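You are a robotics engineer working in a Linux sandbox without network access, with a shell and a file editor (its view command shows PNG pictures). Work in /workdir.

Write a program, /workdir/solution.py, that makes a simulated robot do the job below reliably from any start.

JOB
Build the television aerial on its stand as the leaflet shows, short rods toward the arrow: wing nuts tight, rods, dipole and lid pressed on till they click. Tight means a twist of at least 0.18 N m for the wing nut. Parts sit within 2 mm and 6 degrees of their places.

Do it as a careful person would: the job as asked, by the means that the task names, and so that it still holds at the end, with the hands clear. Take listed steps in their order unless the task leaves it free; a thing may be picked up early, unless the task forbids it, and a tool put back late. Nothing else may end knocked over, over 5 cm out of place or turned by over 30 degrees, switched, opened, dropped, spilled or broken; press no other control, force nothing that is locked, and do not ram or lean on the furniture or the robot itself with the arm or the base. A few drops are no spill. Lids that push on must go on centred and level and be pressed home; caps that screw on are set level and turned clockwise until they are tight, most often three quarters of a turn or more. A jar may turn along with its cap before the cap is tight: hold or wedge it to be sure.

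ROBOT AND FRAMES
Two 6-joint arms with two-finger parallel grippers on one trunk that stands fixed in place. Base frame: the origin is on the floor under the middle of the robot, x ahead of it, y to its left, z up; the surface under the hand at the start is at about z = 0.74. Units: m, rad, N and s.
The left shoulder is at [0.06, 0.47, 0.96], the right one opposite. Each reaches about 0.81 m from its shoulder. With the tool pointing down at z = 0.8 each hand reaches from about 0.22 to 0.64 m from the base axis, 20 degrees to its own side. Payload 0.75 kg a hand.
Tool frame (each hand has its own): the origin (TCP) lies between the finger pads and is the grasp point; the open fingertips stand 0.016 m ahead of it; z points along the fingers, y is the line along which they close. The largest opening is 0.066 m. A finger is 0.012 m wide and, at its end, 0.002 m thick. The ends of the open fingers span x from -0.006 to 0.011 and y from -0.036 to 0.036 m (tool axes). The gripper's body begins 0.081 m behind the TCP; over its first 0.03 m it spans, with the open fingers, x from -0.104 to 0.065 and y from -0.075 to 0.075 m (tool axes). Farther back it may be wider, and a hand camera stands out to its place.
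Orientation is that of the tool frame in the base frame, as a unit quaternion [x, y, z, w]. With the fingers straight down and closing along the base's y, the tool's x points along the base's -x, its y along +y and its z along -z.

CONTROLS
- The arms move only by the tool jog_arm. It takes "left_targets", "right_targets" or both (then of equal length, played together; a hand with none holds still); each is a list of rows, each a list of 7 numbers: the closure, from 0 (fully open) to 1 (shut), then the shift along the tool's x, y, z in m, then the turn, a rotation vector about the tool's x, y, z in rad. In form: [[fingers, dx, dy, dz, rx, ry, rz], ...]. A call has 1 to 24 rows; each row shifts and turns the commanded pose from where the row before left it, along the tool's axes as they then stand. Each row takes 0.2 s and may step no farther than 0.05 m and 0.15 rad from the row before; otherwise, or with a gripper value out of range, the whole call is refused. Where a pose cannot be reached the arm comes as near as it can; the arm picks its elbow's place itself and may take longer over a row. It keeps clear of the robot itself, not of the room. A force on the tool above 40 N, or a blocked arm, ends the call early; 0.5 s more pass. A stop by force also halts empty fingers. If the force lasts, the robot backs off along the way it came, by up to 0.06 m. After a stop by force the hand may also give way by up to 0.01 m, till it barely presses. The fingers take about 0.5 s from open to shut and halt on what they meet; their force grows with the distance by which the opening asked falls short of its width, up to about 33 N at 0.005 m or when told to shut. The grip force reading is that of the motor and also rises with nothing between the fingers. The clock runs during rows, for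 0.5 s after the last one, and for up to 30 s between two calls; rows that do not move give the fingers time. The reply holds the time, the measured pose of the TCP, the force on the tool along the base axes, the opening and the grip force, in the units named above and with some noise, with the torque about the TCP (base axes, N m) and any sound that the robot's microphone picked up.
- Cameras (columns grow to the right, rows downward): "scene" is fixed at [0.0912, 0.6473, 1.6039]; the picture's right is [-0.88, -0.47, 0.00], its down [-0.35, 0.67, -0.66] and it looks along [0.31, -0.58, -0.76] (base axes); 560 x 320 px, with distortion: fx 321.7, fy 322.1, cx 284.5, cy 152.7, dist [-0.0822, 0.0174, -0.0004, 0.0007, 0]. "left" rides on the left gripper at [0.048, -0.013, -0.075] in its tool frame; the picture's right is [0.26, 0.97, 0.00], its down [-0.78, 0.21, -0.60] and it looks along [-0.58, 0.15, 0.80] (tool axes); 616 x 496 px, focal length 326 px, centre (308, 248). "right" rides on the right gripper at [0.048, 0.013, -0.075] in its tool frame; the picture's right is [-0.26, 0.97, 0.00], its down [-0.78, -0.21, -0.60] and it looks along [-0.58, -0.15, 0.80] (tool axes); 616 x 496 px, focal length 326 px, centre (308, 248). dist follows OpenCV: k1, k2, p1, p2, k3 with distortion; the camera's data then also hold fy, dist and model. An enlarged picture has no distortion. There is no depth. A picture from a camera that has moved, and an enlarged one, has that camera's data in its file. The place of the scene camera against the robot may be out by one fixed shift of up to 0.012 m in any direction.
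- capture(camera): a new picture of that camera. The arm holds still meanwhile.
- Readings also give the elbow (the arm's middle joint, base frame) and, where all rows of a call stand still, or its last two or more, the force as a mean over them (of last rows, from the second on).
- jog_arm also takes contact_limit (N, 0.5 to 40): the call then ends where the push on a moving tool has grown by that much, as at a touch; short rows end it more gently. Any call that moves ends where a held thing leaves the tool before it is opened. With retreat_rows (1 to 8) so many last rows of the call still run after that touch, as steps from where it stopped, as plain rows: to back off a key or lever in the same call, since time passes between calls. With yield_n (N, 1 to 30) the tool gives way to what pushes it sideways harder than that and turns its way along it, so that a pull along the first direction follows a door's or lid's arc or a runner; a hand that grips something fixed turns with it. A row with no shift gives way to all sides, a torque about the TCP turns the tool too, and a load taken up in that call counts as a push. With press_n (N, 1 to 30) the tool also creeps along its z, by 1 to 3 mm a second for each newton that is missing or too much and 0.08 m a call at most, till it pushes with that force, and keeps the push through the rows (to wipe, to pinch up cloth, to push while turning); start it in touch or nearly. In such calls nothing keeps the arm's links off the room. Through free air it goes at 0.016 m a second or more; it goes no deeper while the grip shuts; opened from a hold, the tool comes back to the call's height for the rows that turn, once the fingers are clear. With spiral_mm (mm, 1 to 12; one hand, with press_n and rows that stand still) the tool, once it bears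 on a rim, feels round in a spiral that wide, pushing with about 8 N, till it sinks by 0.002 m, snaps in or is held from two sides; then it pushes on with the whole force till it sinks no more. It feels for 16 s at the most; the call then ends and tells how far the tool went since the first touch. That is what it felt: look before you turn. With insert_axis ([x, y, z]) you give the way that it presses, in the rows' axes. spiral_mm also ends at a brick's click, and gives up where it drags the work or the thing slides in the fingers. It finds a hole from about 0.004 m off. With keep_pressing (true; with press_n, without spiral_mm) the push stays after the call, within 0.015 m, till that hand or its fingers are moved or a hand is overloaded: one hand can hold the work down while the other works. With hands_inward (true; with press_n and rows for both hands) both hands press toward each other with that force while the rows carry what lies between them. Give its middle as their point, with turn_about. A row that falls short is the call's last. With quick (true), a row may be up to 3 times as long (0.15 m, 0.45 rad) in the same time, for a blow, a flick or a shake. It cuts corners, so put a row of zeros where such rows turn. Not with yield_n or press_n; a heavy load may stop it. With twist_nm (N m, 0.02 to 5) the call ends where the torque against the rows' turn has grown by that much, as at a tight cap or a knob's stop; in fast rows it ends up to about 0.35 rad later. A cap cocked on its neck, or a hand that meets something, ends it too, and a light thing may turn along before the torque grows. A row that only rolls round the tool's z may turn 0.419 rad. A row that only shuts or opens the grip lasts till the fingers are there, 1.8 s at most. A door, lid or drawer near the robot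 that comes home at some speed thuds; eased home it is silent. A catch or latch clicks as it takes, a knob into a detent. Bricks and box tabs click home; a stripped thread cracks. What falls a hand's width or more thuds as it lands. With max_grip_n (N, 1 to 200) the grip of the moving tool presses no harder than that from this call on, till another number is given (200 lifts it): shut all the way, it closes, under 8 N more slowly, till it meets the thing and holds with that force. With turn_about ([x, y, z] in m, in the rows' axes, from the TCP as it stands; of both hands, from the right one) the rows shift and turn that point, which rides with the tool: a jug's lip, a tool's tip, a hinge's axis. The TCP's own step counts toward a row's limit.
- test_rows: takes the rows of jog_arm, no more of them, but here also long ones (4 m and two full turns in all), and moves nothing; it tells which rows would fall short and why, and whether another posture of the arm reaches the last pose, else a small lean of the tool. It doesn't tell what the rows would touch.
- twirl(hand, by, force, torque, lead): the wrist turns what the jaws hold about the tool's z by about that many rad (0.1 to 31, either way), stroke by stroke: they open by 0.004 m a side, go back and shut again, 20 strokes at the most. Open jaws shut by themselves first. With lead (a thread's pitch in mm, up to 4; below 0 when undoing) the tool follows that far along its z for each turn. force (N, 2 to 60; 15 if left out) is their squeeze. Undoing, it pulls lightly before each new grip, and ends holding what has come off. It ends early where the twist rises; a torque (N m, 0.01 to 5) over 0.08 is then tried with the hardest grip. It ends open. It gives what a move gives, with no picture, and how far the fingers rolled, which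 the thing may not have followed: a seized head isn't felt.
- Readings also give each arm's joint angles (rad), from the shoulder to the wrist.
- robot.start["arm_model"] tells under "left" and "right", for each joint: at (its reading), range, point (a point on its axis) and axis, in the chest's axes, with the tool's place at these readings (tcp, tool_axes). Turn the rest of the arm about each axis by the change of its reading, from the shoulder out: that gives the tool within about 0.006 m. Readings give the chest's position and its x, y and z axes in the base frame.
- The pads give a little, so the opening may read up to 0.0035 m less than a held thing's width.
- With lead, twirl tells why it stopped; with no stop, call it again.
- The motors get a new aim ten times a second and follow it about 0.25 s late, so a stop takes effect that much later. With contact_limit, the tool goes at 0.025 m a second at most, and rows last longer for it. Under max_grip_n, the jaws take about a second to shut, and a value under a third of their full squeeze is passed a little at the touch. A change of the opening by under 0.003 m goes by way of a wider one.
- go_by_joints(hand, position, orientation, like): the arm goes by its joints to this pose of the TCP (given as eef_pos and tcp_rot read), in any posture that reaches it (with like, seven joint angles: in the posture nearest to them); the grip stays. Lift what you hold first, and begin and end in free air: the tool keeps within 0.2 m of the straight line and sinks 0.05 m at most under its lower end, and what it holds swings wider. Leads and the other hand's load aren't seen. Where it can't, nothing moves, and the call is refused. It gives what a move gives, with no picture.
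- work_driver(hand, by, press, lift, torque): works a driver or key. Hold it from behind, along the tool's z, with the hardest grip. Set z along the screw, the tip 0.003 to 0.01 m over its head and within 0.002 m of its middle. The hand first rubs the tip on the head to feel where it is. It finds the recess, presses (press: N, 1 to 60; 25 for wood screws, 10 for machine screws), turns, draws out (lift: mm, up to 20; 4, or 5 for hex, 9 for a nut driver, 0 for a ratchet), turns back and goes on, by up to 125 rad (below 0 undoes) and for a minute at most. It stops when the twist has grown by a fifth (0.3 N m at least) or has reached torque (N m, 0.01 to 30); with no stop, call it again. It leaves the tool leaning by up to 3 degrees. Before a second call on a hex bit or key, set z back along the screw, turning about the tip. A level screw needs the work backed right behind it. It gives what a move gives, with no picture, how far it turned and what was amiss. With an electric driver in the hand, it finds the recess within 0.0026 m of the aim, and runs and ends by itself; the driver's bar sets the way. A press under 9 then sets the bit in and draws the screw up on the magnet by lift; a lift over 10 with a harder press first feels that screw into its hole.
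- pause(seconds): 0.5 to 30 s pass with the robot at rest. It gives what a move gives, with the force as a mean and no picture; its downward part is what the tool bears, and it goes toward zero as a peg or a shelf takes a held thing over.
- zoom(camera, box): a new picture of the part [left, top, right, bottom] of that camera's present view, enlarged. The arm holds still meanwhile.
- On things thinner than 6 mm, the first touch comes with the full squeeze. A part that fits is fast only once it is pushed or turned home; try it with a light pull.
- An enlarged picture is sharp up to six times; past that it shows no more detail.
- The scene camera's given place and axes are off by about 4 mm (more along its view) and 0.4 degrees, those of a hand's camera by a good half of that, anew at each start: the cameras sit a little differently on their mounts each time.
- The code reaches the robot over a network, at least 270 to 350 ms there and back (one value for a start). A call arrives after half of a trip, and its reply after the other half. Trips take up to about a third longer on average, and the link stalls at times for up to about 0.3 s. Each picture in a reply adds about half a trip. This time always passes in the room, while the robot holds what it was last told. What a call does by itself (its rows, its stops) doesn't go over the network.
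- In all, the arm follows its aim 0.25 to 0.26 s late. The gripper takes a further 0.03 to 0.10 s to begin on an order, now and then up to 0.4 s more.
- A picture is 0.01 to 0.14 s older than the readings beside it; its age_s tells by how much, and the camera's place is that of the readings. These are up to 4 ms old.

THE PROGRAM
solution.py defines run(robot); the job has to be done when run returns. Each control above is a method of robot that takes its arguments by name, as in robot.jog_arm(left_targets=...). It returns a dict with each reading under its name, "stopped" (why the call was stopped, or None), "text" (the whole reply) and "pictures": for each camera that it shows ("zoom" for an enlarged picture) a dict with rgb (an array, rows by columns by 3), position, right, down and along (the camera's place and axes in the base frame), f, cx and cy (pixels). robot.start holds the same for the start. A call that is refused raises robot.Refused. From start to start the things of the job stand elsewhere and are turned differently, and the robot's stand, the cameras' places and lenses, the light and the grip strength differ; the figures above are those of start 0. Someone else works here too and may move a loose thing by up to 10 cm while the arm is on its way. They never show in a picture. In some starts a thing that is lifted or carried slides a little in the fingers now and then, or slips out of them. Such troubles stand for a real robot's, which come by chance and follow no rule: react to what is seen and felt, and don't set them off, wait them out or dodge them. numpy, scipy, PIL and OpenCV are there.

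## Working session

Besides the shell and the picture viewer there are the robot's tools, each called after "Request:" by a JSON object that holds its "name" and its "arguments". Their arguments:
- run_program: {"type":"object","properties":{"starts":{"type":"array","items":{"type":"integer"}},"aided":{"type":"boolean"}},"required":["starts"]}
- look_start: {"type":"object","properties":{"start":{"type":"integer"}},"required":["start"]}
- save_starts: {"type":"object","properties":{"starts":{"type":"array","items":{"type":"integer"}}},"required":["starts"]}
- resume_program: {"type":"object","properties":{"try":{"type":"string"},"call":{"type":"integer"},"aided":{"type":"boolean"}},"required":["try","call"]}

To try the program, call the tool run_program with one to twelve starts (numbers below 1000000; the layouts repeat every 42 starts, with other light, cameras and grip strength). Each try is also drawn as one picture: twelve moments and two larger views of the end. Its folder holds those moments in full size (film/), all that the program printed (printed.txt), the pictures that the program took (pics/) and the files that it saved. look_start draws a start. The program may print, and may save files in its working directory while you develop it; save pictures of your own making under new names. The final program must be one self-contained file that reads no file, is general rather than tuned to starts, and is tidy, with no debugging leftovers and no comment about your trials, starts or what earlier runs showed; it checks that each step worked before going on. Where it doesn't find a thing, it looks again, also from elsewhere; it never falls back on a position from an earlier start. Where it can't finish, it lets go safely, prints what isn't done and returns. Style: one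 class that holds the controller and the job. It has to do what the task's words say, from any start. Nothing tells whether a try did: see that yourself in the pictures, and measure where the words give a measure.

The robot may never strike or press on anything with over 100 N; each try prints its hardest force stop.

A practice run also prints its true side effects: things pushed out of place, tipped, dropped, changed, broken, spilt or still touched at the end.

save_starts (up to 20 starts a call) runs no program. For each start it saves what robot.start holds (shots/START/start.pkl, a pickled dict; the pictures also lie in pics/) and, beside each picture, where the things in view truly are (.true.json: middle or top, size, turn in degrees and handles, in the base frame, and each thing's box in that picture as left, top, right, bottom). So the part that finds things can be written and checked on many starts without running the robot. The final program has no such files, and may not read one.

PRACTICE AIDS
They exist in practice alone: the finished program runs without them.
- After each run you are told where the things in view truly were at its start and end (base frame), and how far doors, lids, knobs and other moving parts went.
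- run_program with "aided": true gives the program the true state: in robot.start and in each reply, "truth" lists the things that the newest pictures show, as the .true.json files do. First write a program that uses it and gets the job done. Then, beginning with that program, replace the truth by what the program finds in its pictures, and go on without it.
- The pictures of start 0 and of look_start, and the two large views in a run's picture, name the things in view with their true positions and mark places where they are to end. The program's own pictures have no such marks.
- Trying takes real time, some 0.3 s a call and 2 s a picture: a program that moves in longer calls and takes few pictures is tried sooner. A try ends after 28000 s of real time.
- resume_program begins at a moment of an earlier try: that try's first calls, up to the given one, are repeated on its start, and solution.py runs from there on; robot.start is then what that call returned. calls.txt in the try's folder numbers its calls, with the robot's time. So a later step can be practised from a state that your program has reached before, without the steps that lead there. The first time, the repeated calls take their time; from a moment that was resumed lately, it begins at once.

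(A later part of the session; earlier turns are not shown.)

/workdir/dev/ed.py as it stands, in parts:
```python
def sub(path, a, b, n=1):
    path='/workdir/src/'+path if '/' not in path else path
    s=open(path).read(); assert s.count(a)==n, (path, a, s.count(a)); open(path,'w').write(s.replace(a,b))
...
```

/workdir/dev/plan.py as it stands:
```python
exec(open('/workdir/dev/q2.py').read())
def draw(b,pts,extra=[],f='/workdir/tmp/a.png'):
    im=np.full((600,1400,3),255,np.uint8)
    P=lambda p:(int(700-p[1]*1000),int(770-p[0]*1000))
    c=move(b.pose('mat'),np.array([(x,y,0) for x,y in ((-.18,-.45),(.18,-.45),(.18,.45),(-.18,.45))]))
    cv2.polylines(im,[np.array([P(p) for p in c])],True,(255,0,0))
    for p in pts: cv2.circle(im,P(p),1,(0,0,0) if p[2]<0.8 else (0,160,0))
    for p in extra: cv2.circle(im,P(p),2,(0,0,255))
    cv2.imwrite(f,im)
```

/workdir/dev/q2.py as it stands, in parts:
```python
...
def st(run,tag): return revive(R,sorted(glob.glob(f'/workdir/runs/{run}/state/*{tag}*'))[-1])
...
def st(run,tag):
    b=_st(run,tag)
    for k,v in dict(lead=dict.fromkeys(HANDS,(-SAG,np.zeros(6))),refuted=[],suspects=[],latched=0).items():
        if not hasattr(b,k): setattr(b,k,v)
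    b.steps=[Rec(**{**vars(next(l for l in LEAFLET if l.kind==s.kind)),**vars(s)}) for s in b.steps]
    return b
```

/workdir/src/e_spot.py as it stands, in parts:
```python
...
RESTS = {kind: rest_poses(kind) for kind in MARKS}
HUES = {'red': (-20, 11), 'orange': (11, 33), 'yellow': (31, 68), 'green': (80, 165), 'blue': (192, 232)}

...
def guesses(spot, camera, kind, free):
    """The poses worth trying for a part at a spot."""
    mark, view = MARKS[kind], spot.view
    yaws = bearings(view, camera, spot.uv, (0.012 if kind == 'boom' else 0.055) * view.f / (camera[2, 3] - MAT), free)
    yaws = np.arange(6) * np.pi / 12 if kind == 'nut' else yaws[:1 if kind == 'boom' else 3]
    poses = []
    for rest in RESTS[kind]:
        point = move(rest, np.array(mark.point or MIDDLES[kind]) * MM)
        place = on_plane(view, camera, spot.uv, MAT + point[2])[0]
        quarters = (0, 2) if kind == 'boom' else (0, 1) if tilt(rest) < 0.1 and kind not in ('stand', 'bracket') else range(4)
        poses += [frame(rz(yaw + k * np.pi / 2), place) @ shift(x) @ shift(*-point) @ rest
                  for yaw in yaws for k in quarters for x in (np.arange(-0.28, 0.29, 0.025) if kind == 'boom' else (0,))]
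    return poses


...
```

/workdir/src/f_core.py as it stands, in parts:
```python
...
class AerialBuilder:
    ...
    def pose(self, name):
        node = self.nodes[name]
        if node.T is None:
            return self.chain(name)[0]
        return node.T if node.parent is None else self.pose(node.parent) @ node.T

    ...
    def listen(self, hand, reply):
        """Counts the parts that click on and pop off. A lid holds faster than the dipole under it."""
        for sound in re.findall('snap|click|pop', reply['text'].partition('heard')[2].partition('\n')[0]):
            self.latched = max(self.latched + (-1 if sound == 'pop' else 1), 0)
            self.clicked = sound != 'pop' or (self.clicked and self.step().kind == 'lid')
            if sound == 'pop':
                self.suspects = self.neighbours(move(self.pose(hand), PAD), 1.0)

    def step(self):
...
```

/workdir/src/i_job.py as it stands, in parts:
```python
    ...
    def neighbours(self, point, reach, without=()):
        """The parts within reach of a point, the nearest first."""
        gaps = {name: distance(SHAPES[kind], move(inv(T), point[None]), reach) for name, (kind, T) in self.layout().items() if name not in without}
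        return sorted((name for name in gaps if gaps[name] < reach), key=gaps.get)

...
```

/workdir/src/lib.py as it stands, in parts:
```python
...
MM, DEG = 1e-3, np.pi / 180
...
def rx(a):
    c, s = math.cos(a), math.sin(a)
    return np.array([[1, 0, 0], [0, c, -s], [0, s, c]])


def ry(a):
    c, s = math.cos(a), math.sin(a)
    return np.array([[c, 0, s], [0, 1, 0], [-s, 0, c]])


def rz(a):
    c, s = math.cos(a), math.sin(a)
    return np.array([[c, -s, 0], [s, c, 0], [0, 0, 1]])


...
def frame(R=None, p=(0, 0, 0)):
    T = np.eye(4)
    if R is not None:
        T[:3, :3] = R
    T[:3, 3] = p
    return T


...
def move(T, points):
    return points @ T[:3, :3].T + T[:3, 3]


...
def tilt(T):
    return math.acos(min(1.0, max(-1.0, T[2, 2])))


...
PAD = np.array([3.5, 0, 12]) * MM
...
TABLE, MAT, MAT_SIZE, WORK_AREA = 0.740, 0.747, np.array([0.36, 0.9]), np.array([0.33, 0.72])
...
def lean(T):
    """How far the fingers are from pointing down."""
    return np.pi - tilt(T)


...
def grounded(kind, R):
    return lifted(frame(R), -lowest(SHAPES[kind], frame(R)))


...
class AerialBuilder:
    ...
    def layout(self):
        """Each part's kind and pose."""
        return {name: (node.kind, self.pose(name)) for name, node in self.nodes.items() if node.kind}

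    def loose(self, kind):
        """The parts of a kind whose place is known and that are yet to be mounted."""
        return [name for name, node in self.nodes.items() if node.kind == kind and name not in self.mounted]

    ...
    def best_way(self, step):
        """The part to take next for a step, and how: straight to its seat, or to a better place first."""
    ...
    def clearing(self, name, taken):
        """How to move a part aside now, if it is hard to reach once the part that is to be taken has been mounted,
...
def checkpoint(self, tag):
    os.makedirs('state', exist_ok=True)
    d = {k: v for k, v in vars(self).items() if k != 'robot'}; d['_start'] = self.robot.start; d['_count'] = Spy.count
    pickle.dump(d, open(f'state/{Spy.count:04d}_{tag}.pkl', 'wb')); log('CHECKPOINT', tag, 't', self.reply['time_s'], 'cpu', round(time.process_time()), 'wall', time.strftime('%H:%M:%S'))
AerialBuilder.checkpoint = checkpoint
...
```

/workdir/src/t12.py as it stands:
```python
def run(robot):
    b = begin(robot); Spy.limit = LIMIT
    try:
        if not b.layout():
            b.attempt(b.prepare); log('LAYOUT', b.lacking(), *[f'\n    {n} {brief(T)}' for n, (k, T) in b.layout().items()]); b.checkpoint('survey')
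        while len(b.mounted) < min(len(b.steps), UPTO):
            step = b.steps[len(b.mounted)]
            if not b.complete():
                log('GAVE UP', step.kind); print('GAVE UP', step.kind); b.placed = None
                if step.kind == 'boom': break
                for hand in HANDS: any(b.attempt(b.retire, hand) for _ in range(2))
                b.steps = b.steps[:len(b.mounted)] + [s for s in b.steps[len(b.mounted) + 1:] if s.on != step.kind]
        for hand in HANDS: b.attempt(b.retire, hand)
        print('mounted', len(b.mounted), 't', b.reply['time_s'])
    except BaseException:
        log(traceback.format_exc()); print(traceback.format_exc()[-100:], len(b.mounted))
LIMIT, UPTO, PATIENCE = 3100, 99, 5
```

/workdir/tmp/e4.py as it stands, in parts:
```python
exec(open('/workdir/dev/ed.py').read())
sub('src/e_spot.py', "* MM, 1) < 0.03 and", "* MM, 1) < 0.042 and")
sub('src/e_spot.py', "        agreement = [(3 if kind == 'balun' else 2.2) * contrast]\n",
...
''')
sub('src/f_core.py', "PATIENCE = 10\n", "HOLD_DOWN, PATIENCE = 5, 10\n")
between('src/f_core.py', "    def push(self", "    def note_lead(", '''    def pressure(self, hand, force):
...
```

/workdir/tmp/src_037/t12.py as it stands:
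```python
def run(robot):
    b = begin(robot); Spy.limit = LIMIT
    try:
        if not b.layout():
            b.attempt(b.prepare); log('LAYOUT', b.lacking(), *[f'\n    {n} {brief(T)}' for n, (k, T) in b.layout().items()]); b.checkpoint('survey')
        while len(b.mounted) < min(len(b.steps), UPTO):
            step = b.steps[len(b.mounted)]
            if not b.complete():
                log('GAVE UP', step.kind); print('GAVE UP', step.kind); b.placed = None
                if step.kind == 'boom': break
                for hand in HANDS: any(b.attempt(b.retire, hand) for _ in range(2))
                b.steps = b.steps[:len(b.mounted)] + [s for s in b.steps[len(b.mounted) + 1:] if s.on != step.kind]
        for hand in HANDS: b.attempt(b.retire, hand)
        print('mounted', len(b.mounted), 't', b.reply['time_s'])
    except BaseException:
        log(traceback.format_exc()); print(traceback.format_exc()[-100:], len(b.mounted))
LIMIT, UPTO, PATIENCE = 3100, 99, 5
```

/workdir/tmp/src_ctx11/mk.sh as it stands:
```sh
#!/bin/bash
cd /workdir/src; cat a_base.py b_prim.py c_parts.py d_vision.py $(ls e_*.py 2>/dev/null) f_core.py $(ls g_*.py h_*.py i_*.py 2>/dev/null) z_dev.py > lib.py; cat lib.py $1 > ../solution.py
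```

View /workdir/tmp/a.png

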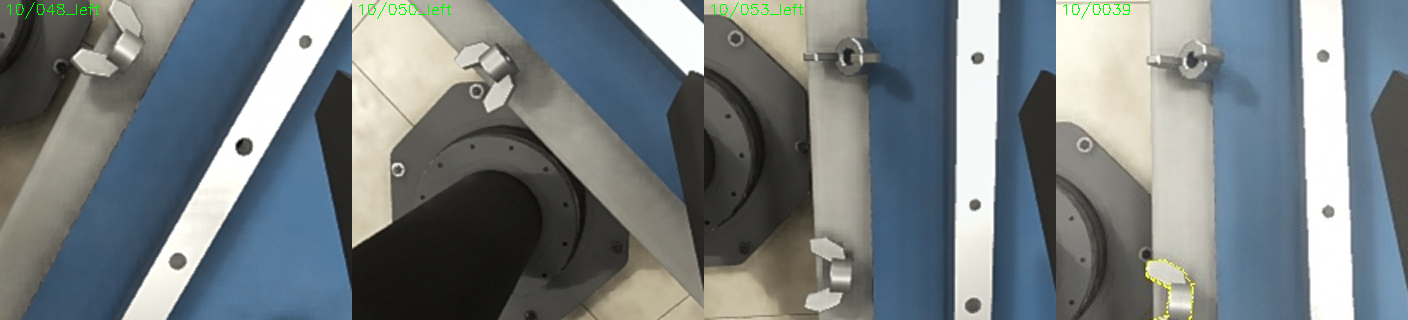

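```bash
cd /workdir && cat > tmp/e5.py <<'EOF'
exec(open('/workdir/dev/ed.py').read())
sub('src/e_spot.py', "HUES = {", "LEANING_NUT = [grounded('nut', R) for R in (ry(0.4), ry(0.73), rx(0.5))]\nHUES = {")
sub('src/e_spot.py', "    for rest in RESTS[kind]:\n        point", "    for rest in RESTS[kind] + LEANING_NUT * (kind == 'nut' and view.close):\n        point")
EOF
python3 tmp/e5.py && ./src/mk.sh t12.py && cat > tmp/x7.py <<'EOF'
exec(open('/workdir/dev/plan.py').read())
import time,sys
def chain(run,tag,name,T,index):
    b=st(run,tag); kind=b.nodes[name].kind
    while len(b.mounted)<index: b.mounted.append('x%d'%len(b.mounted))
    step=next(s for s in b.steps if s.kind==kind)
    for other in b.loose(kind):
        if other!=name: b.nodes[other].kind=None
    b.nodes[name].T=T; out=[]
    for k in range(5):
        t=time.process_time(); nm,way=b.best_way(step)
        if way is None: out.append('NONE'); break
        g=way.grip; P=move(g.G,PAD)*1e3
        out.append(f"{way.hand[0]} c{way.cost:.0f} at{P.round().astype(int).tolist()} lean{lean(b.pose(name)@way.G)/DEG:.0f}"+(f" -> held{tilt(way.stage.T)/DEG:.0f} lean{lean(way.stage.T@way.G)/DEG:.0f} lands{tilt(way.stage.lands)/DEG:.0f}" if way.stage else ' direct')+f' {time.process_time()-t:.0f}s')
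        if way.stage is None: break
        b.nodes[name].T=way.stage.lands; b.transfers+=1
    return out
import os
tags=sorted(os.listdir('/workdir/runs/037_start9/state')); print([t for t in tags if 'done' in t][-5:])
for rest in RESTS['green'][1:]:
    for x,y,yaw in ((0.627,-0.269,80),(0.627,-0.269,0),(0.38,-0.3,45),(0.4,0.3,120)):
        T=frame(rz(yaw*DEG),(x,y,MAT))@rest
        print(round(tilt(T)/DEG),(x,y,yaw),chain('037_start9','done yellow 2','green 2',T,0),flush=True)
EOF
time python3 tmp/x7.py 2>&1 | cut -c1-260
```

```text
['1031_done reflector 1.pkl', '1091_done red 2.pkl', '1125_done red 1.pkl', '1164_done yellow 2.pkl', '1193_done yellow 1.pkl']
90 (0.627, -0.269, 80) ['r c9 at[0, 24, 16] lean28 -> held22 lean55 lands0 4s', 'r c0 at[0, 0, 18] lean0 direct 1s']
90 (0.627, -0.269, 0) ['r c20 at[0, -24, 16] lean24 -> held48 lean70 lands0 3s', 'r c0 at[0, 0, 18] lean0 direct 1s']
90 (0.38, -0.3, 45) ['r c9 at[0, 24, 16] lean28 -> held22 lean55 lands0 4s', 'r c0 at[0, 0, 18] lean0 direct 1s']
90 (0.4, 0.3, 120) ['l c11 at[0, -24, 16] lean30 -> held10 lean50 lands0 2s', 'r c0 at[0, 0, 18] lean0 direct 1s']
180 (0.627, -0.269, 80) ['r c36 at[0, -24, 16] lean15 -> held130 lean35 lands90 8s', 'r c9 at[0, 24, 16] lean28 -> held22 lean55 lands0 6s', 'r c0 at[0, 0, 18] lean0 direct 1s']
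180 (0.627, -0.269, 0) ['r c35 at[0, 24, 16] lean15 -> held130 lean35 lands90 9s', 'r c9 at[0, -24, 16] lean28 -> held22 lean55 lands0 6s', 'r c0 at[0, 0, 18] lean0 direct 1s']
180 (0.38, -0.3, 45) ['r c37 at[0, 24, 16] lean15 -> held130 lean35 lands90 11s', 'r c9 at[0, -24, 16] lean28 -> held22 lean55 lands0 6s', 'r c0 at[0, 0, 18] lean0 direct 1s']
180 (0.4, 0.3, 120) ['l c44 at[0, 52, 16] lean48 -> held110 lean60 lands90 4s', 'l c12 at[0, -24, 16] lean30 -> held10 lean50 lands0 3s', 'r c0 at[0, 0, 18] lean0 direct 0s']
real	1m14.286s
user	1m13.137s
sys	0m0.152s
```

```bash
cd /workdir && for n in 0 1 2 5 7 9 10 12 14 15 17 19; do echo -n "$n: "; grep CHECKPOINT runs/037_start$n/log.txt | sed -n '1p;$p' | sed 's/CHECKPOINT//' | tr '\n' ' '; echo -n "pics "; ls runs/037_start$n/pics | grep -c png; done; nproc; free -m | head -2
```

```text
0: [47]  survey t 157.6 cpu 96 wall 05:17:35 [1304]  done nut 1 t 2977.6 cpu 409 wall 06:20:37 pics 254
1: [133]  survey t 470.5 cpu 206 wall 05:28:52 [1302]  done reflector 1 t 2877.2 cpu 641 wall 06:27:01 pics 322
2: [30]  survey t 78.5 cpu 63 wall 05:14:24 [1733]  hover red 1 t 3019.2 cpu 545 wall 06:32:52 pics 358
5: [49]  survey t 167.7 cpu 90 wall 05:18:39 [1398]  done green 1 t 2633.6 cpu 497 wall 06:24:12 pics 301
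7: [39]  survey t 136.7 cpu 89 wall 05:16:53 [1333]  done green 2 t 2491.1 cpu 435 wall 06:19:37 pics 279
9: [38]  survey t 133.1 cpu 75 wall 05:16:27 [1689]  hover green 1 t 2919.3 cpu 492 wall 06:30:27 pics 383
10: [126]  survey t 472.7 cpu 175 wall 05:27:14 [1080]  set nut 2 t 2955.9 cpu 857 wall 06:25:58 pics 325
12: [39]  survey t 144.6 cpu 108 wall 05:19:18 [1450]  hover reflector 2 t 3066.8 cpu 798 wall 06:39:10 pics 308
14: [37]  survey t 126.0 cpu 111 wall 05:19:21 [1463]  done green 1 t 2773.9 cpu 546 wall 06:29:22 pics 292
15: [96]  survey t 309.8 cpu 116 wall 05:22:04 [1576]  hover green 2 t 3056.6 cpu 508 wall 06:30:18 pics 353
17: [29]  survey t 76.2 cpu 53 wall 05:13:13 [1198]  done green 2 t 2216.4 cpu 416 wall 06:14:52 pics 253
19: [38]  survey t 132.3 cpu 85 wall 05:16:11 [1253]  done green 1 t 2500.7 cpu 456 wall 06:18:53 pics 269
2
               total        used        free      shared  buff/cache   available
Mem:            3987         410        3220          13         630        3577
```

```bash
cd /workdir && python3 - <<'EOF'
exec(open('/workdir/dev/ed.py').read())
sub('src/f_core.py', "                self.suspects = self.neighbours(move(self.pose(hand), PAD), 1.0)\n",
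"                near = self.neighbours(move(self.pose(hand), PAD), 1.0, ['lid'])\n                self.suspects = [other for name in near for other in [name] + ['lid'] * (name == 'dipole')]\n")
EOF
./src/mk.sh t12.py; cat dev/q2.py | head -30; head -30 src/a_base.py; grep CHECKPOINT runs/037_start7/log.txt | awk '{printf "%s %s:%s/%s ", $3,$4,$(NF-4),$(NF-2)}' | cut -c1-1500
```

```text
exec(open('/workdir/dev/q1.py').read().split("if __name__")[0])
def st(run,tag): return revive(R,sorted(glob.glob(f'/workdir/runs/{run}/state/*{tag}*'))[-1])
_st=st
def st(run,tag):
    b=_st(run,tag)
    for k,v in dict(lead=dict.fromkeys(HANDS,(-SAG,np.zeros(6))),refuted=[],suspects=[],latched=0).items():
        if not hasattr(b,k): setattr(b,k,v)
    b.steps=[Rec(**{**vars(next(l for l in LEAFLET if l.kind==s.kind)),**vars(s)}) for s in b.steps]
    return b
"""Builds the television aerial on its stand, in the order of the leaflet.

The parts are found in the hand cameras' pictures by fitting their edges. One Kalman filter keeps the poses of all
parts together with the errors of both arms, so that each picture also tells where the hand truly is.
"""
import itertools
import math
import re
from types import SimpleNamespace as Rec

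import cv2
import numpy as np
from scipy.spatial import cKDTree
from scipy.spatial.transform import Rotation

# ---------------------------------------------------------------- frames
MM, DEG = 1e-3, np.pi / 180
UP = np.array([0.0, 0.0, 1.0])
DOWN = np.diag([-1.0, 1.0, -1.0])


def rx(a):
    c, s = math.cos(a), math.sin(a)
    return np.array([[1, 0, 0], [0, c, -s], [0, s, c]])


def ry(a):
    c, s = math.cos(a), math.sin(a)
    return np.array([[c, 0, s], [0, 1, 0], [-s, 0, c]])

survey t:136.7/89 hover boom:208.6/117 set boom:224.0/117 done boom:224.0/119 hover clamp:343.7/145 set clamp:418.1/150 done clamp:418.1/151 hover nut:447.8/158 set nut:493.4/161 done nut:625.9/166 hover nut:667.8/173 set nut:727.2/176 done nut:841.4/183 hover bracket:875.8/189 set bracket:909.7/190 done bracket:909.7/191 hover nut:1008.0/208 set nut:1059.0/212 done nut:1171.0/217 hover dipole:1225.8/228 set dipole:1290.6/233 done dipole:1290.6/235 hover balun:1382.8/251 hover balun:1481.5/268 set balun:1513.2/270 done balun:1513.2/272 hover lid:1609.1/286 set lid:1637.9/288 done lid:1661.5/291 hover reflector:1693.6/301 set reflector:1711.3/301 done reflector:1711.3/303 hover reflector:1753.9/314 hover reflector:1945.2/347 set reflector:1958.8/347 done reflector:1958.8/349 hover reflector:1995.1/358 set reflector:2010.0/358 done reflector:2030.6/362 hover red:2120.1/381 set red:2138.3/381 done red:2138.3/383 hover red:2191.4/392 set red:2208.6/393 done red:2245.0/396 hover yellow:2283.7/404 set yellow:2296.7/404 done yellow:2296.7/406 hover yellow:2325.2/413 set yellow:2363.8/415 done yellow:2386.4/418 hover green:2419.5/426 set green:2437.7/426 done green:2437.7/427 hover green:2474.8/434 set green:2491.1/434 done green:2491.1/435 
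```

```bash
cd /workdir && cat > tmp/x8.py <<'EOF'
exec(open('/workdir/dev/plan.py').read())
import cProfile,pstats,io
def go():
    for tag in ('done boom','done bracket','done dipole','done lid','done reflector 1'):
        b=st('037_start7',tag); step=b.step(); name,way=b.best_way(step)
        for other in b.layout():
            if other not in b.mounted+['stand',name]: b.clearing(other,name)
p=cProfile.Profile(); p.runcall(go); s=io.StringIO(); pstats.Stats(p,stream=s).sort_stats('tottime').print_stats(12); print('\n'.join(l[:130] for l in s.getvalue().split('\n') if l.strip()))
EOF
python3 tmp/x8.py; sed -n 30,110p src/a_base.py | grep -v '^$'
```

```text
         2233845 function calls (2213648 primitive calls) in 16.246 seconds
   Ordered by: internal time
   List reduced from 268 to 12 due to restriction <12>
   ncalls  tottime  percall  cumtime  percall filename:lineno(function)
    97850    4.190    0.000    4.190    0.000 {method 'reduce' of 'numpy.ufunc' objects}
     8537    2.145    0.000    3.740    0.000 <string>:652(distance)
     2180    1.233    0.001    9.975    0.005 <string>:812(posture_cost)
      680    0.846    0.001    3.318    0.005 <string>:756(resting)
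     8549    0.771    0.000    0.771    0.000 <string>:73(move)
    45672    0.631    0.000    0.631    0.000 {Rodrigues}
    14318    0.619    0.000    1.362    0.000 <string>:180(inverse)
   109573    0.386    0.000    0.386    0.000 {built-in method numpy.array}
    45785    0.224    0.000    0.645    0.000 <string>:49(frame)
def rz(a):
    c, s = math.cos(a), math.sin(a)
    return np.array([[c, -s, 0], [s, c, 0], [0, 0, 1]])
def turn(vector):
    return cv2.Rodrigues(np.array(vector, float))[0]
def rotvec(R):
    v = np.array([R[2, 1] - R[1, 2], R[0, 2] - R[2, 0], R[1, 0] - R[0, 1]]) / 2
    s, c = math.sqrt(v @ v), (R[0, 0] + R[1, 1] + R[2, 2] - 1) / 2
    if c < -0.9:
        return Rotation.from_matrix(R).as_rotvec()
    return v * (math.atan2(s, c) / s) if s > 1e-12 else v
def frame(R=None, p=(0, 0, 0)):
    T = np.eye(4)
    if R is not None:
        T[:3, :3] = R
    T[:3, 3] = p
    return T
def shift(x=0.0, y=0.0, z=0.0):
    return frame(None, (x, y, z))
def inv(T):
    return frame(T[:3, :3].T, -T[:3, :3].T @ T[:3, 3])
def norm(v):
    return float(np.linalg.norm(v))
def unit(v):
    return np.asarray(v, float) / norm(v)
def move(T, points):
    return points @ T[:3, :3].T + T[:3, 3]
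def nudge(T, x):
    """T after a shift x[:3] and a turn x[3:] in its own axes."""
    return T @ frame(turn(x[3:]), x[:3])
def offset(T, U):
    """The nudge that takes T to U."""
    D = inv(T) @ U
    return np.concatenate([D[:3, 3], rotvec(D[:3, :3])])
def adjoint(T):
    """Carries a nudge of a frame over to the frame that lies at T in it."""
    R, (x, y, z) = T[:3, :3].T, T[:3, 3]
    A = np.zeros((6, 6))
    A[:3, :3] = A[3:, 3:] = R
    A[:3, 3:] = R @ np.array([[0, z, -y], [-z, 0, x], [y, -x, 0]])
    return A
def spread(*values):
    """Six standard deviations from mm and degrees."""
    return np.array(values, float) * [MM, MM, MM, DEG, DEG, DEG]
def heading(T):
    return math.atan2(T[1, 0] - T[0, 1], T[0, 0] + T[1, 1])
def tilt(T):
    return math.acos(min(1.0, max(-1.0, T[2, 2])))
def wrap(angle, period=2 * np.pi):
```

```bash
cd /workdir && cat src/t12.py && cat src/mk.sh && wc -l src/*.py solution.py && python3 dev/lint.py | tail -5; nproc
```

```text
def run(robot):
    b = begin(robot); Spy.limit = LIMIT
    try:
        if not b.layout():
            b.attempt(b.prepare); log('LAYOUT', b.lacking(), *[f'\n    {n} {brief(T)}' for n, (k, T) in b.layout().items()]); b.checkpoint('survey')
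        while len(b.mounted) < min(len(b.steps), UPTO):
            step = b.steps[len(b.mounted)]
            if not b.complete():
                log('GAVE UP', step.kind); print('GAVE UP', step.kind); b.placed = None
                if step.kind == 'boom': break
                for hand in HANDS: any(b.attempt(b.retire, hand) for _ in range(2))
                b.steps = b.steps[:len(b.mounted)] + [s for s in b.steps[len(b.mounted) + 1:] if s.on != step.kind]
        for hand in HANDS: b.attempt(b.retire, hand)
        print('mounted', len(b.mounted), 't', b.reply['time_s'])
    except BaseException:
        log(traceback.format_exc()); print(traceback.format_exc()[-100:], len(b.mounted))
LIMIT, UPTO, PATIENCE = 3100, 99, 5
#!/bin/bash
cd /workdir/src; cat a_base.py b_prim.py c_parts.py d_vision.py $(ls e_*.py 2>/dev/null) f_core.py $(ls g_*.py h_*.py i_*.py 2>/dev/null) z_dev.py > lib.py; cat lib.py $1 > ../solution.py
   217 src/a_base.py
   104 src/b_prim.py
    88 src/c_parts.py
   216 src/d_vision.py
   317 src/e_plan.py
   186 src/e_spot.py
   374 src/f_core.py
   126 src/g_plan.py
   112 src/h_move.py
   231 src/h_seek.py
   581 src/i_job.py
  2629 src/lib.py
    16 src/sheet.py
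    53 src/t1.py
    11 src/t10.py
    14 src/t11.py
    17 src/t12.py
    29 src/t13.py
    26 src/t14.py
    27 src/t15.py
    12 src/t2.py
    27 src/t3.py
    12 src/t4.py
    13 src/t5.py
    46 src/t6.py
    46 src/t7.py
    31 src/t8.py
    17 src/t9.py
    69 src/tcommon.py
    77 src/z_dev.py
  2646 solution.py
  8370 total
unused globals ['from_truth', 'json', 'sys']
double []
unknown attrs {'checkpoint', 'trace_fit', 'dump_views'} clash set() unused {'__init__', 'build'}
2
```

```bash
cd /workdir && cat src/z_dev.py && sed -n 1,140p src/e_plan.py
```

```text
# ================= development only
import pickle, os, json, time, sys, traceback
np.set_printoptions(precision=2, suppress=True, linewidth=200)
KINDS = {'aerial stand': 'stand', 'aerial boom': 'boom', 'boom clamp': 'clamp', 'reflector bracket': 'bracket', 'balun board': 'balun', 'wing nut': 'nut',
         'folded dipole': 'dipole', 'dipole lid': 'lid', 'reflector rod': 'reflector', 'long director rod': 'red', 'medium director rod': 'yellow', 'short director rod': 'green'}
def log(*a):
    with open('log.txt', 'a') as f: print(f'[{Spy.count}]', *a, file=f)
def mm(x): return (np.array(x) / [MM, MM, MM, DEG, DEG, DEG]).round(1)
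def brief(T): return f'{(T[:3,3]*1e3).round(1)} yaw {heading(T)/DEG:.1f} up {(T[:3,2]/DEG).round(1)[:2]}'
class Spy:
    count = 0; limit = 1e9
    def __init__(s, robot): s.r = robot; s.start = robot.start; s.Refused = robot.Refused
    def __getattr__(s, name):
        f = getattr(s.r, name)
        def g(**k):
            r = f(**k); Spy.count += 1
            if r.get('time_s', 0) > Spy.limit: raise SystemExit('time limit')
            extra = [l for l in r['text'].split('\n') if not l.startswith(('time_s', 'left_', 'right_', 'chest', 'truth', 'left joints', 'right joints', 'stops so far'))] if name not in ('capture', 'zoom') else [l for l in r['text'].split('\n') if 'heard' in l]
            if r.get('stopped') or extra: log('   reply', name, r.get('stopped'), [e for e in extra if e])
            with open('trace.txt', 'a') as t: print(Spy.count, name, {a: (len(v) if 'targets' in a else v) for a, v in k.items() if a not in ('like', 'position', 'orientation')}, r.get('time_s'), *[r.get(h + x) for h in HANDS if h in str(k) for x in ('_eef_pos', '_joint angles', '_force', '_ft_torque', '_gripper_width')], file=t)
            if 'truth' in r: Spy.truth = r['truth']
            return r
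        return g
def overlay(view, items):
    im = ((view.rgb[..., ::-1] / 255.) ** 0.7 * 255).astype(np.uint8).copy() if not hasattr(view, 'im') else view.im
    for shape, C, bl, col in items:
        s = samples(view, shape, C, bl, 500)
        if len(s.p):
            for x, y in np.rint(image_edges(view, C, s)[0]).astype(int): im[y, x] = col
    view.im = im
    return im
def trace_fit(self, view, name, found, good, wide, shape):
    if not hasattr(view, 'n'):
        view.n = Spy.count; os.makedirs('fit', exist_ok=True)
    if good or not name.startswith('nut'):
        C = found.C if found else inv(self.pose(view.camera)) @ self.pose(name.strip('+'))
        cv2.imwrite(f'fit/{view.n:04d}.jpg', overlay(view, [(shape, C, self.blockers(view, self.mounted if '+' in name else [name]), ((255, 0, 255) if wide else (255, 255, 0) if '+' in name else (0, 255, 255)) if good else (0, 0, 255))]), [1, 93])
    log('  wide' if wide else '  fit', name, 'none' if not found else f'{"ok" if good else "BAD"} score {found.score:.2f} odd {found.odd:.1f} share {found.share:.2f} away {mm(found.away)}')
AerialBuilder.trace_fit = trace_fit
def checkpoint(self, tag):
    os.makedirs('state', exist_ok=True)
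    d = {k: v for k, v in vars(self).items() if k != 'robot'}; d['_start'] = self.robot.start; d['_count'] = Spy.count
    pickle.dump(d, open(f'state/{Spy.count:04d}_{tag}.pkl', 'wb')); log('CHECKPOINT', tag, 't', self.reply['time_s'], 'cpu', round(time.process_time()), 'wall', time.strftime('%H:%M:%S'))
AerialBuilder.checkpoint = checkpoint
def revive(robot, path):
    d = pickle.load(open(path, 'rb')); b = AerialBuilder.__new__(AerialBuilder)
    spy = Spy(robot); spy.start = d.pop('_start'); Spy.count = d.pop('_count'); vars(b).update(d); b.robot = spy
    return b
def begin(robot):
    if robot.start.get('time_s', 1) > 0 or 'left_eef_pos' not in robot.start:
        paths = open('/workdir/src/resume.txt').read().strip().split('\n')
        gap = lambda p: abs(pickle.load(open(p, 'rb'))['reply']['time_s'] - robot.start.get('time_s', 0))
        return revive(robot, min(paths, key=gap))
    return AerialBuilder(Spy(robot))
def true_pose(t):
    kind = KINDS[t['name']]; c = SHAPES[kind].corners; mid = (c.min(0) + c.max(0)) / 2
    if kind == 'balun': mid[2] = 0.01
    return kind, frame(rz(t['yaw'] * DEG), t['centre']) @ shift(*-mid)
def from_truth(self, things):
    n = {}
    for t in things:
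        kind, T = true_pose(t); n[kind] = n.get(kind, 0) + 1
        self.add(f'{kind} {n[kind]}' if kind in ('nut', *ROD_LENGTHS) else kind, None, T, spread(1, 1, 0.5, 0.2, 0.2, 0.6), kind=kind)
def show_truth(self, hand, *kinds, above=0.):
    if 'truth' not in self.robot.start: return
    r = self.robot.capture(camera='scene')
    for t in ([] if 'truth' not in r else r['truth']['things'] if isinstance(r['truth'], dict) else r['truth']):
        if KINDS.get(t['name']) in kinds and t['centre'][2] > above: log('   TRUTH', {k: v for k, v in t.items() if k not in ('box', 'size')})

def state(b, hand, tag=''):
    r = b.reply
    log(tag, 'F', r[hand + '_force'], 'M', r[hand + '_ft_torque'], 'w', r[hand + '_gripper_width'], r[hand + '_gripper_force'], 'lag', ((b.q[hand] - b.aim[hand]) * 1e3).round(0), 'tool', (b.pose(hand)[:3, 3] * 1e3).round(1))

def dump_views(self, views):
    pickle.dump(dict(shots=[dict(rgb=v.rgb, f=v.f, c=v.c, hand=v.hand, q=v.q, width=v.width, close=v.close, truth=[]) for v in views], start=self.robot.start), open('survey.pkl', 'wb'))
AerialBuilder.dump_views = dump_views
# ---------------------------------------------------------------- room for the hand
BODY = assemble(box(-16, 26, -77, 77, -96, -70) + box(24, 68, -26, 26, -92, -66) + box(-35, 32, -30, 30, -215, -60)
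                + box(-114, -33, -24, 24, -143, -98))
ROBOT = np.array([(x, y, 0.835) for x in (0.08, 0.13, 0.175) for y in np.arange(-0.7, 0.7, 0.01)]
                 + [(0.06 + 0.07 * np.cos(a), y + 0.07 * np.sin(a), z) for y in (-0.47, 0.47)
                    for a in np.arange(-2, 2.1, 0.25) for z in np.arange(0.85, 1.0, 0.015)])
EASEL = np.array([(0.2 + 0.35 * z, y, z) for y in np.arange(-0.25, 0.25, 0.012) for z in np.arange(0, 0.24, 0.015)])
WALL = np.array([(x, -0.785, z) for x in np.arange(-0.3, 0.45, 0.02) for z in np.arange(0, 0.5, 0.02)])
PARKED = np.array([-0.1, -0.15, 1.55, 0, 1.65, 0])


def surface_points(shape):
    """Points along the edges and across the faces of a shape's solids."""
    points = []
    for solid in shape.solids:
        on = np.abs(solid.corners @ solid.planes[:, :3].T - solid.planes[:, 3]) < 1e-6
        for (a, faces_a), (b, faces_b) in itertools.combinations(zip(solid.corners, on), 2):
            if (faces_a & faces_b).any():
                points.append(np.linspace(a, b, int(norm(a - b) / 0.004) + 2))
    points = np.vstack(points)
    return points[np.unique(np.round(points / 0.002), axis=0, return_index=True)[1]]


CLOUDS = {kind: surface_points(shape) for kind, shape in SHAPES.items()}


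def distance(shape, points, far=0.03):
    """About how far the nearest of the points is from a shape, in its frame; far at the most."""
    low, high = shape.corners.min(0) - far, shape.corners.max(0) + far
    points = points[((points > low) & (points < high)).all(1)]
    return float((shape.planes[..., :3] @ points.T - shape.planes[..., 3:]).max(1).min(initial=far))


def lowest(shape, T):
    return float((shape.corners @ T[2, :3]).min() + T[2, 3])


def fingertips_low(T, width):
    return min(lowest(FINGERS[s], T @ shift(y=s * width / 2)) for s in (-1, 1))


def hand_room(T, width, points):
    """The room that the hand has to spare among the points; the body needs more of it than the fingers."""
    p = move(inv(T), points)
    body = min(distance(BODY, p), lowest(BODY, T) - MAT)
    p[:, 1] = np.abs(p[:, 1]) - width / 2
    return min(distance(FINGERS[1], p) - 0.001, (body - 0.005) / 2)


def arm_room(hand, q, points):
    wrist, elbow = links(hand, q)[0][[4, 2], :3, 3]
    p = points[points[:, 2] > min(wrist[2], elbow[2]) - 0.07] - elbow
    along = wrist - elbow
    aside = p - np.outer(np.clip(p @ along / (along @ along), 0, 1), along)
    return float(np.linalg.norm(aside, axis=1).min(initial=1)) - 0.04


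def lean(T):
    """How far the fingers are from pointing down."""
    return np.pi - tilt(T)


def strain(q, T):
    """How poor a posture is for fine work: a stretched arm, a leaning hand, joints near their ends."""
    if q is None or q[2] < 0.56 or lean(T) > 72 * DEG:
        return np.inf
    ends = np.maximum(0.3 - np.minimum(q - LOWEST, HIGHEST - q), 0)
    return (max(1.1 - q[2], 0) / 0.3) ** 2 + (lean(T) / (35 * DEG)) ** 2 + 10 * float(ends @ ends) + 80 * ends[5] ** 2 + 0.1 * q[3] ** 2


# ---------------------------------------------------------------- how the parts can be held, and where they go
def grips(point, width, yaw=0, fits=True, cost=0.0, pitches=range(-48, 49, 8), rolls=(0,), depth=5.0, spare=5.0):
    """Ways to pinch a point of a part (mm and degrees), the fingertips at most depth below it.

    With those that fit it can be mounted, even if the fingertips are some spare mm deeper."""
    found = []
    for flip, pitch, roll in itertools.product((0, 180), pitches, rolls):
        R = tool_axes((yaw + flip) * DEG, pitch * DEG, roll * DEG)
        G = frame(R, np.array(point) * MM - R @ PAD)
        too_deep = (point[2] - depth) * MM - fingertips_low(G, width * MM) if fits else 0
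        found.append(Rec(G=lifted(G, max(too_deep, 0)), width=width * MM, fits=fits, cost=cost, spare=spare * MM))
    return found


def pinches(point, width, axis):
    """Ways from all round to pinch a point of a part along one of its axes, for a part that has fallen over."""
    pitches = [pitch for pitch in range(-180, 180, 15) if abs(pitch) > 48 or axis == 'z']
    return grips(point, width, 90 * (axis == 'x'), False, 0.5, pitches, (90 * (axis == 'z'),))


def taps(top):
    """Ways to set the shut fingertips on the middle of a part that is so many mm high."""
    found = []
    for yaw, pitch in itertools.product(range(0, 360, 30), range(-45, 46, 15)):
        R = tool_axes(yaw * DEG, pitch * DEG, 0)
        corners = np.vstack([FINGERS[s].corners for s in (-1, 1)]) @ R.T
        found.append(frame(R, top * MM * UP - corners[corners[:, 2] < corners[:, 2].min() + 0.001].mean(0)))
    return found


ALL_ROUND = range(-180, 180, 15)
TAPS = {'lid': taps(26), **dict.fromkeys(ROD_LENGTHS, taps(24))}
ROD_GRIPS = grips((0, 0, 18.5), 14, 90, depth=7, spare=2.5) + [grip for s in (-1, 1) for grip in (
    grips((0, 24 * s, 16), 9.7, 90, cost=2.5, pitches=range(-32, 33, 16), rolls=(-15, 0, 15), depth=8)
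    + grips((0, 24 * s, 16), 9.7, 90, False, 0.5, pitches=(-24, 0, 24), rolls=[r for r in ALL_ROUND if abs(r) > 15])
    + grips((0, 52 * s, 16), 9.7, 90, False, 2.5, pitches=range(-48, 49, 24), rolls=(-30, 0, 30, -90, 90, 180)))]
GRIPS = {
    'boom': grips((8, 0, 8.5), 15, depth=6) + pinches((8, 0, 7.5), 15, 'z'),
    'clamp': grips((0, 0, 7.5), 22.2) + pinches((0, 0, 6), 12, 'z') + [
        grip for s in (-1, 1) for grip in grips((23 * s, 0, 7.5), 22.2, fits=False, cost=0.7)
        + grips((31 * s, 0, 7.5), 22.2, fits=False, cost=1.7) + pinches((23 * s, 0, 6), 22.2, 'y')],
    'nut': grips((0, 0, 5), 14.5, depth=3.8) + grips((0, 0, 12), 31.5, 90, False, 0.5, ALL_ROUND) + pinches((0, 0, 4.5), 14.5, 'y')
        + [grip for y in (-7, 7) for grip in grips((0, y, 4.5), 9, 0, False, 3.0, ALL_ROUND, (90,))],
    'bracket': grips((-4.5, 0, 21), 14.8) + grips((19.5, 0, 53), 14.8, cost=0.7) + [
        grip for x, top in STEPS[1:] for grip in pinches((x, 0, top - 6), 14.8, 'y') + pinches((x + 3, 0, top - 6), 12, 'z')]
        + grips((43.4, 0, 87), 24, 90, False, 0.5, ALL_ROUND),
    'dipole': grips((0, 0, 20), 44.6, 90, depth=3.5) + grips((0, 0, 20), 54, cost=0.5, depth=3.7)
        + pinches((0, 0, 18.4), 44.6, 'x') + pinches((0, 0, 18.4), 54, 'y') + pinches((14, 9.5, 14), 28, 'z') + pinches((-14, 9.5, 14), 28, 'z')
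        + [grip for y in (-60, 60) for grip in grips((0, y, 17), 38.6, 90, False, 2.0, ALL_ROUND)],
    'balun': grips((0, 0, 15), 16, 90, depth=6) + grips((0, 0, 15), 21.2, depth=6)
        + pinches((0, 0, 11), 16, 'x') + pinches((0, 0, 11), 21.2, 'y') + pinches((0, 0, 0.6), 28, 'x') + pinches((0, 0, 0.6), 38, 'y'),
    'lid': grips((0, 0, 14), 44, 90, depth=7) + grips((0, 0, 14), 54, cost=0.5, depth=7)
        + pinches((0, 0, 12), 44, 'x') + pinches((0, 0, 12), 54, 'y'),
    **dict.fromkeys(ROD_LENGTHS, ROD_GRIPS)}
MIDDLES = {'stand': (0, 0, 10), 'boom': (13, 0, 7.5), 'clamp': (0, 0, 7.5), 'nut': (0, 0, 7), 'bracket': (8, 0, 34), 'dipole': (0, 0, 18), 'balun': (0, 0, 7),
           'lid': (0, 0, 15), **dict.fromkeys(ROD_LENGTHS, (0, 0, 15))}
SMALL, STRADDLING = ('clamp', 'nut', 'balun', 'lid'), ('dipole', *ROD_LENGTHS)
STROKE, CLEAR, DRIVE, CLENCH, HUB = np.pi + 0.65, 0.042, 0.017, 0.0135, 14.5 * MM


def resting(kind, R):
    """The pose into which a part falls when it is let go on a level surface (z = 0), turned by R."""
    corners = SHAPES[kind].corners - np.array(MIDDLES[kind]) * MM
    for size in (0.05, 0.01, 0.002):
        tips = np.array([np.eye(3)] + [turn(size * axis) for axis in spokes(UP, 16)[:16]])
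        rolls = np.array([turn(size * axis) for axis in np.vstack([np.eye(3), -np.eye(3)])])
        for _ in range(200):
            ways = np.vstack([tips @ R, R @ rolls])
            best = np.argmax((ways[:, 2] @ corners.T).min(1) - 1e-7 * (np.arange(len(ways)) > 0))
            R = ways[best]
```

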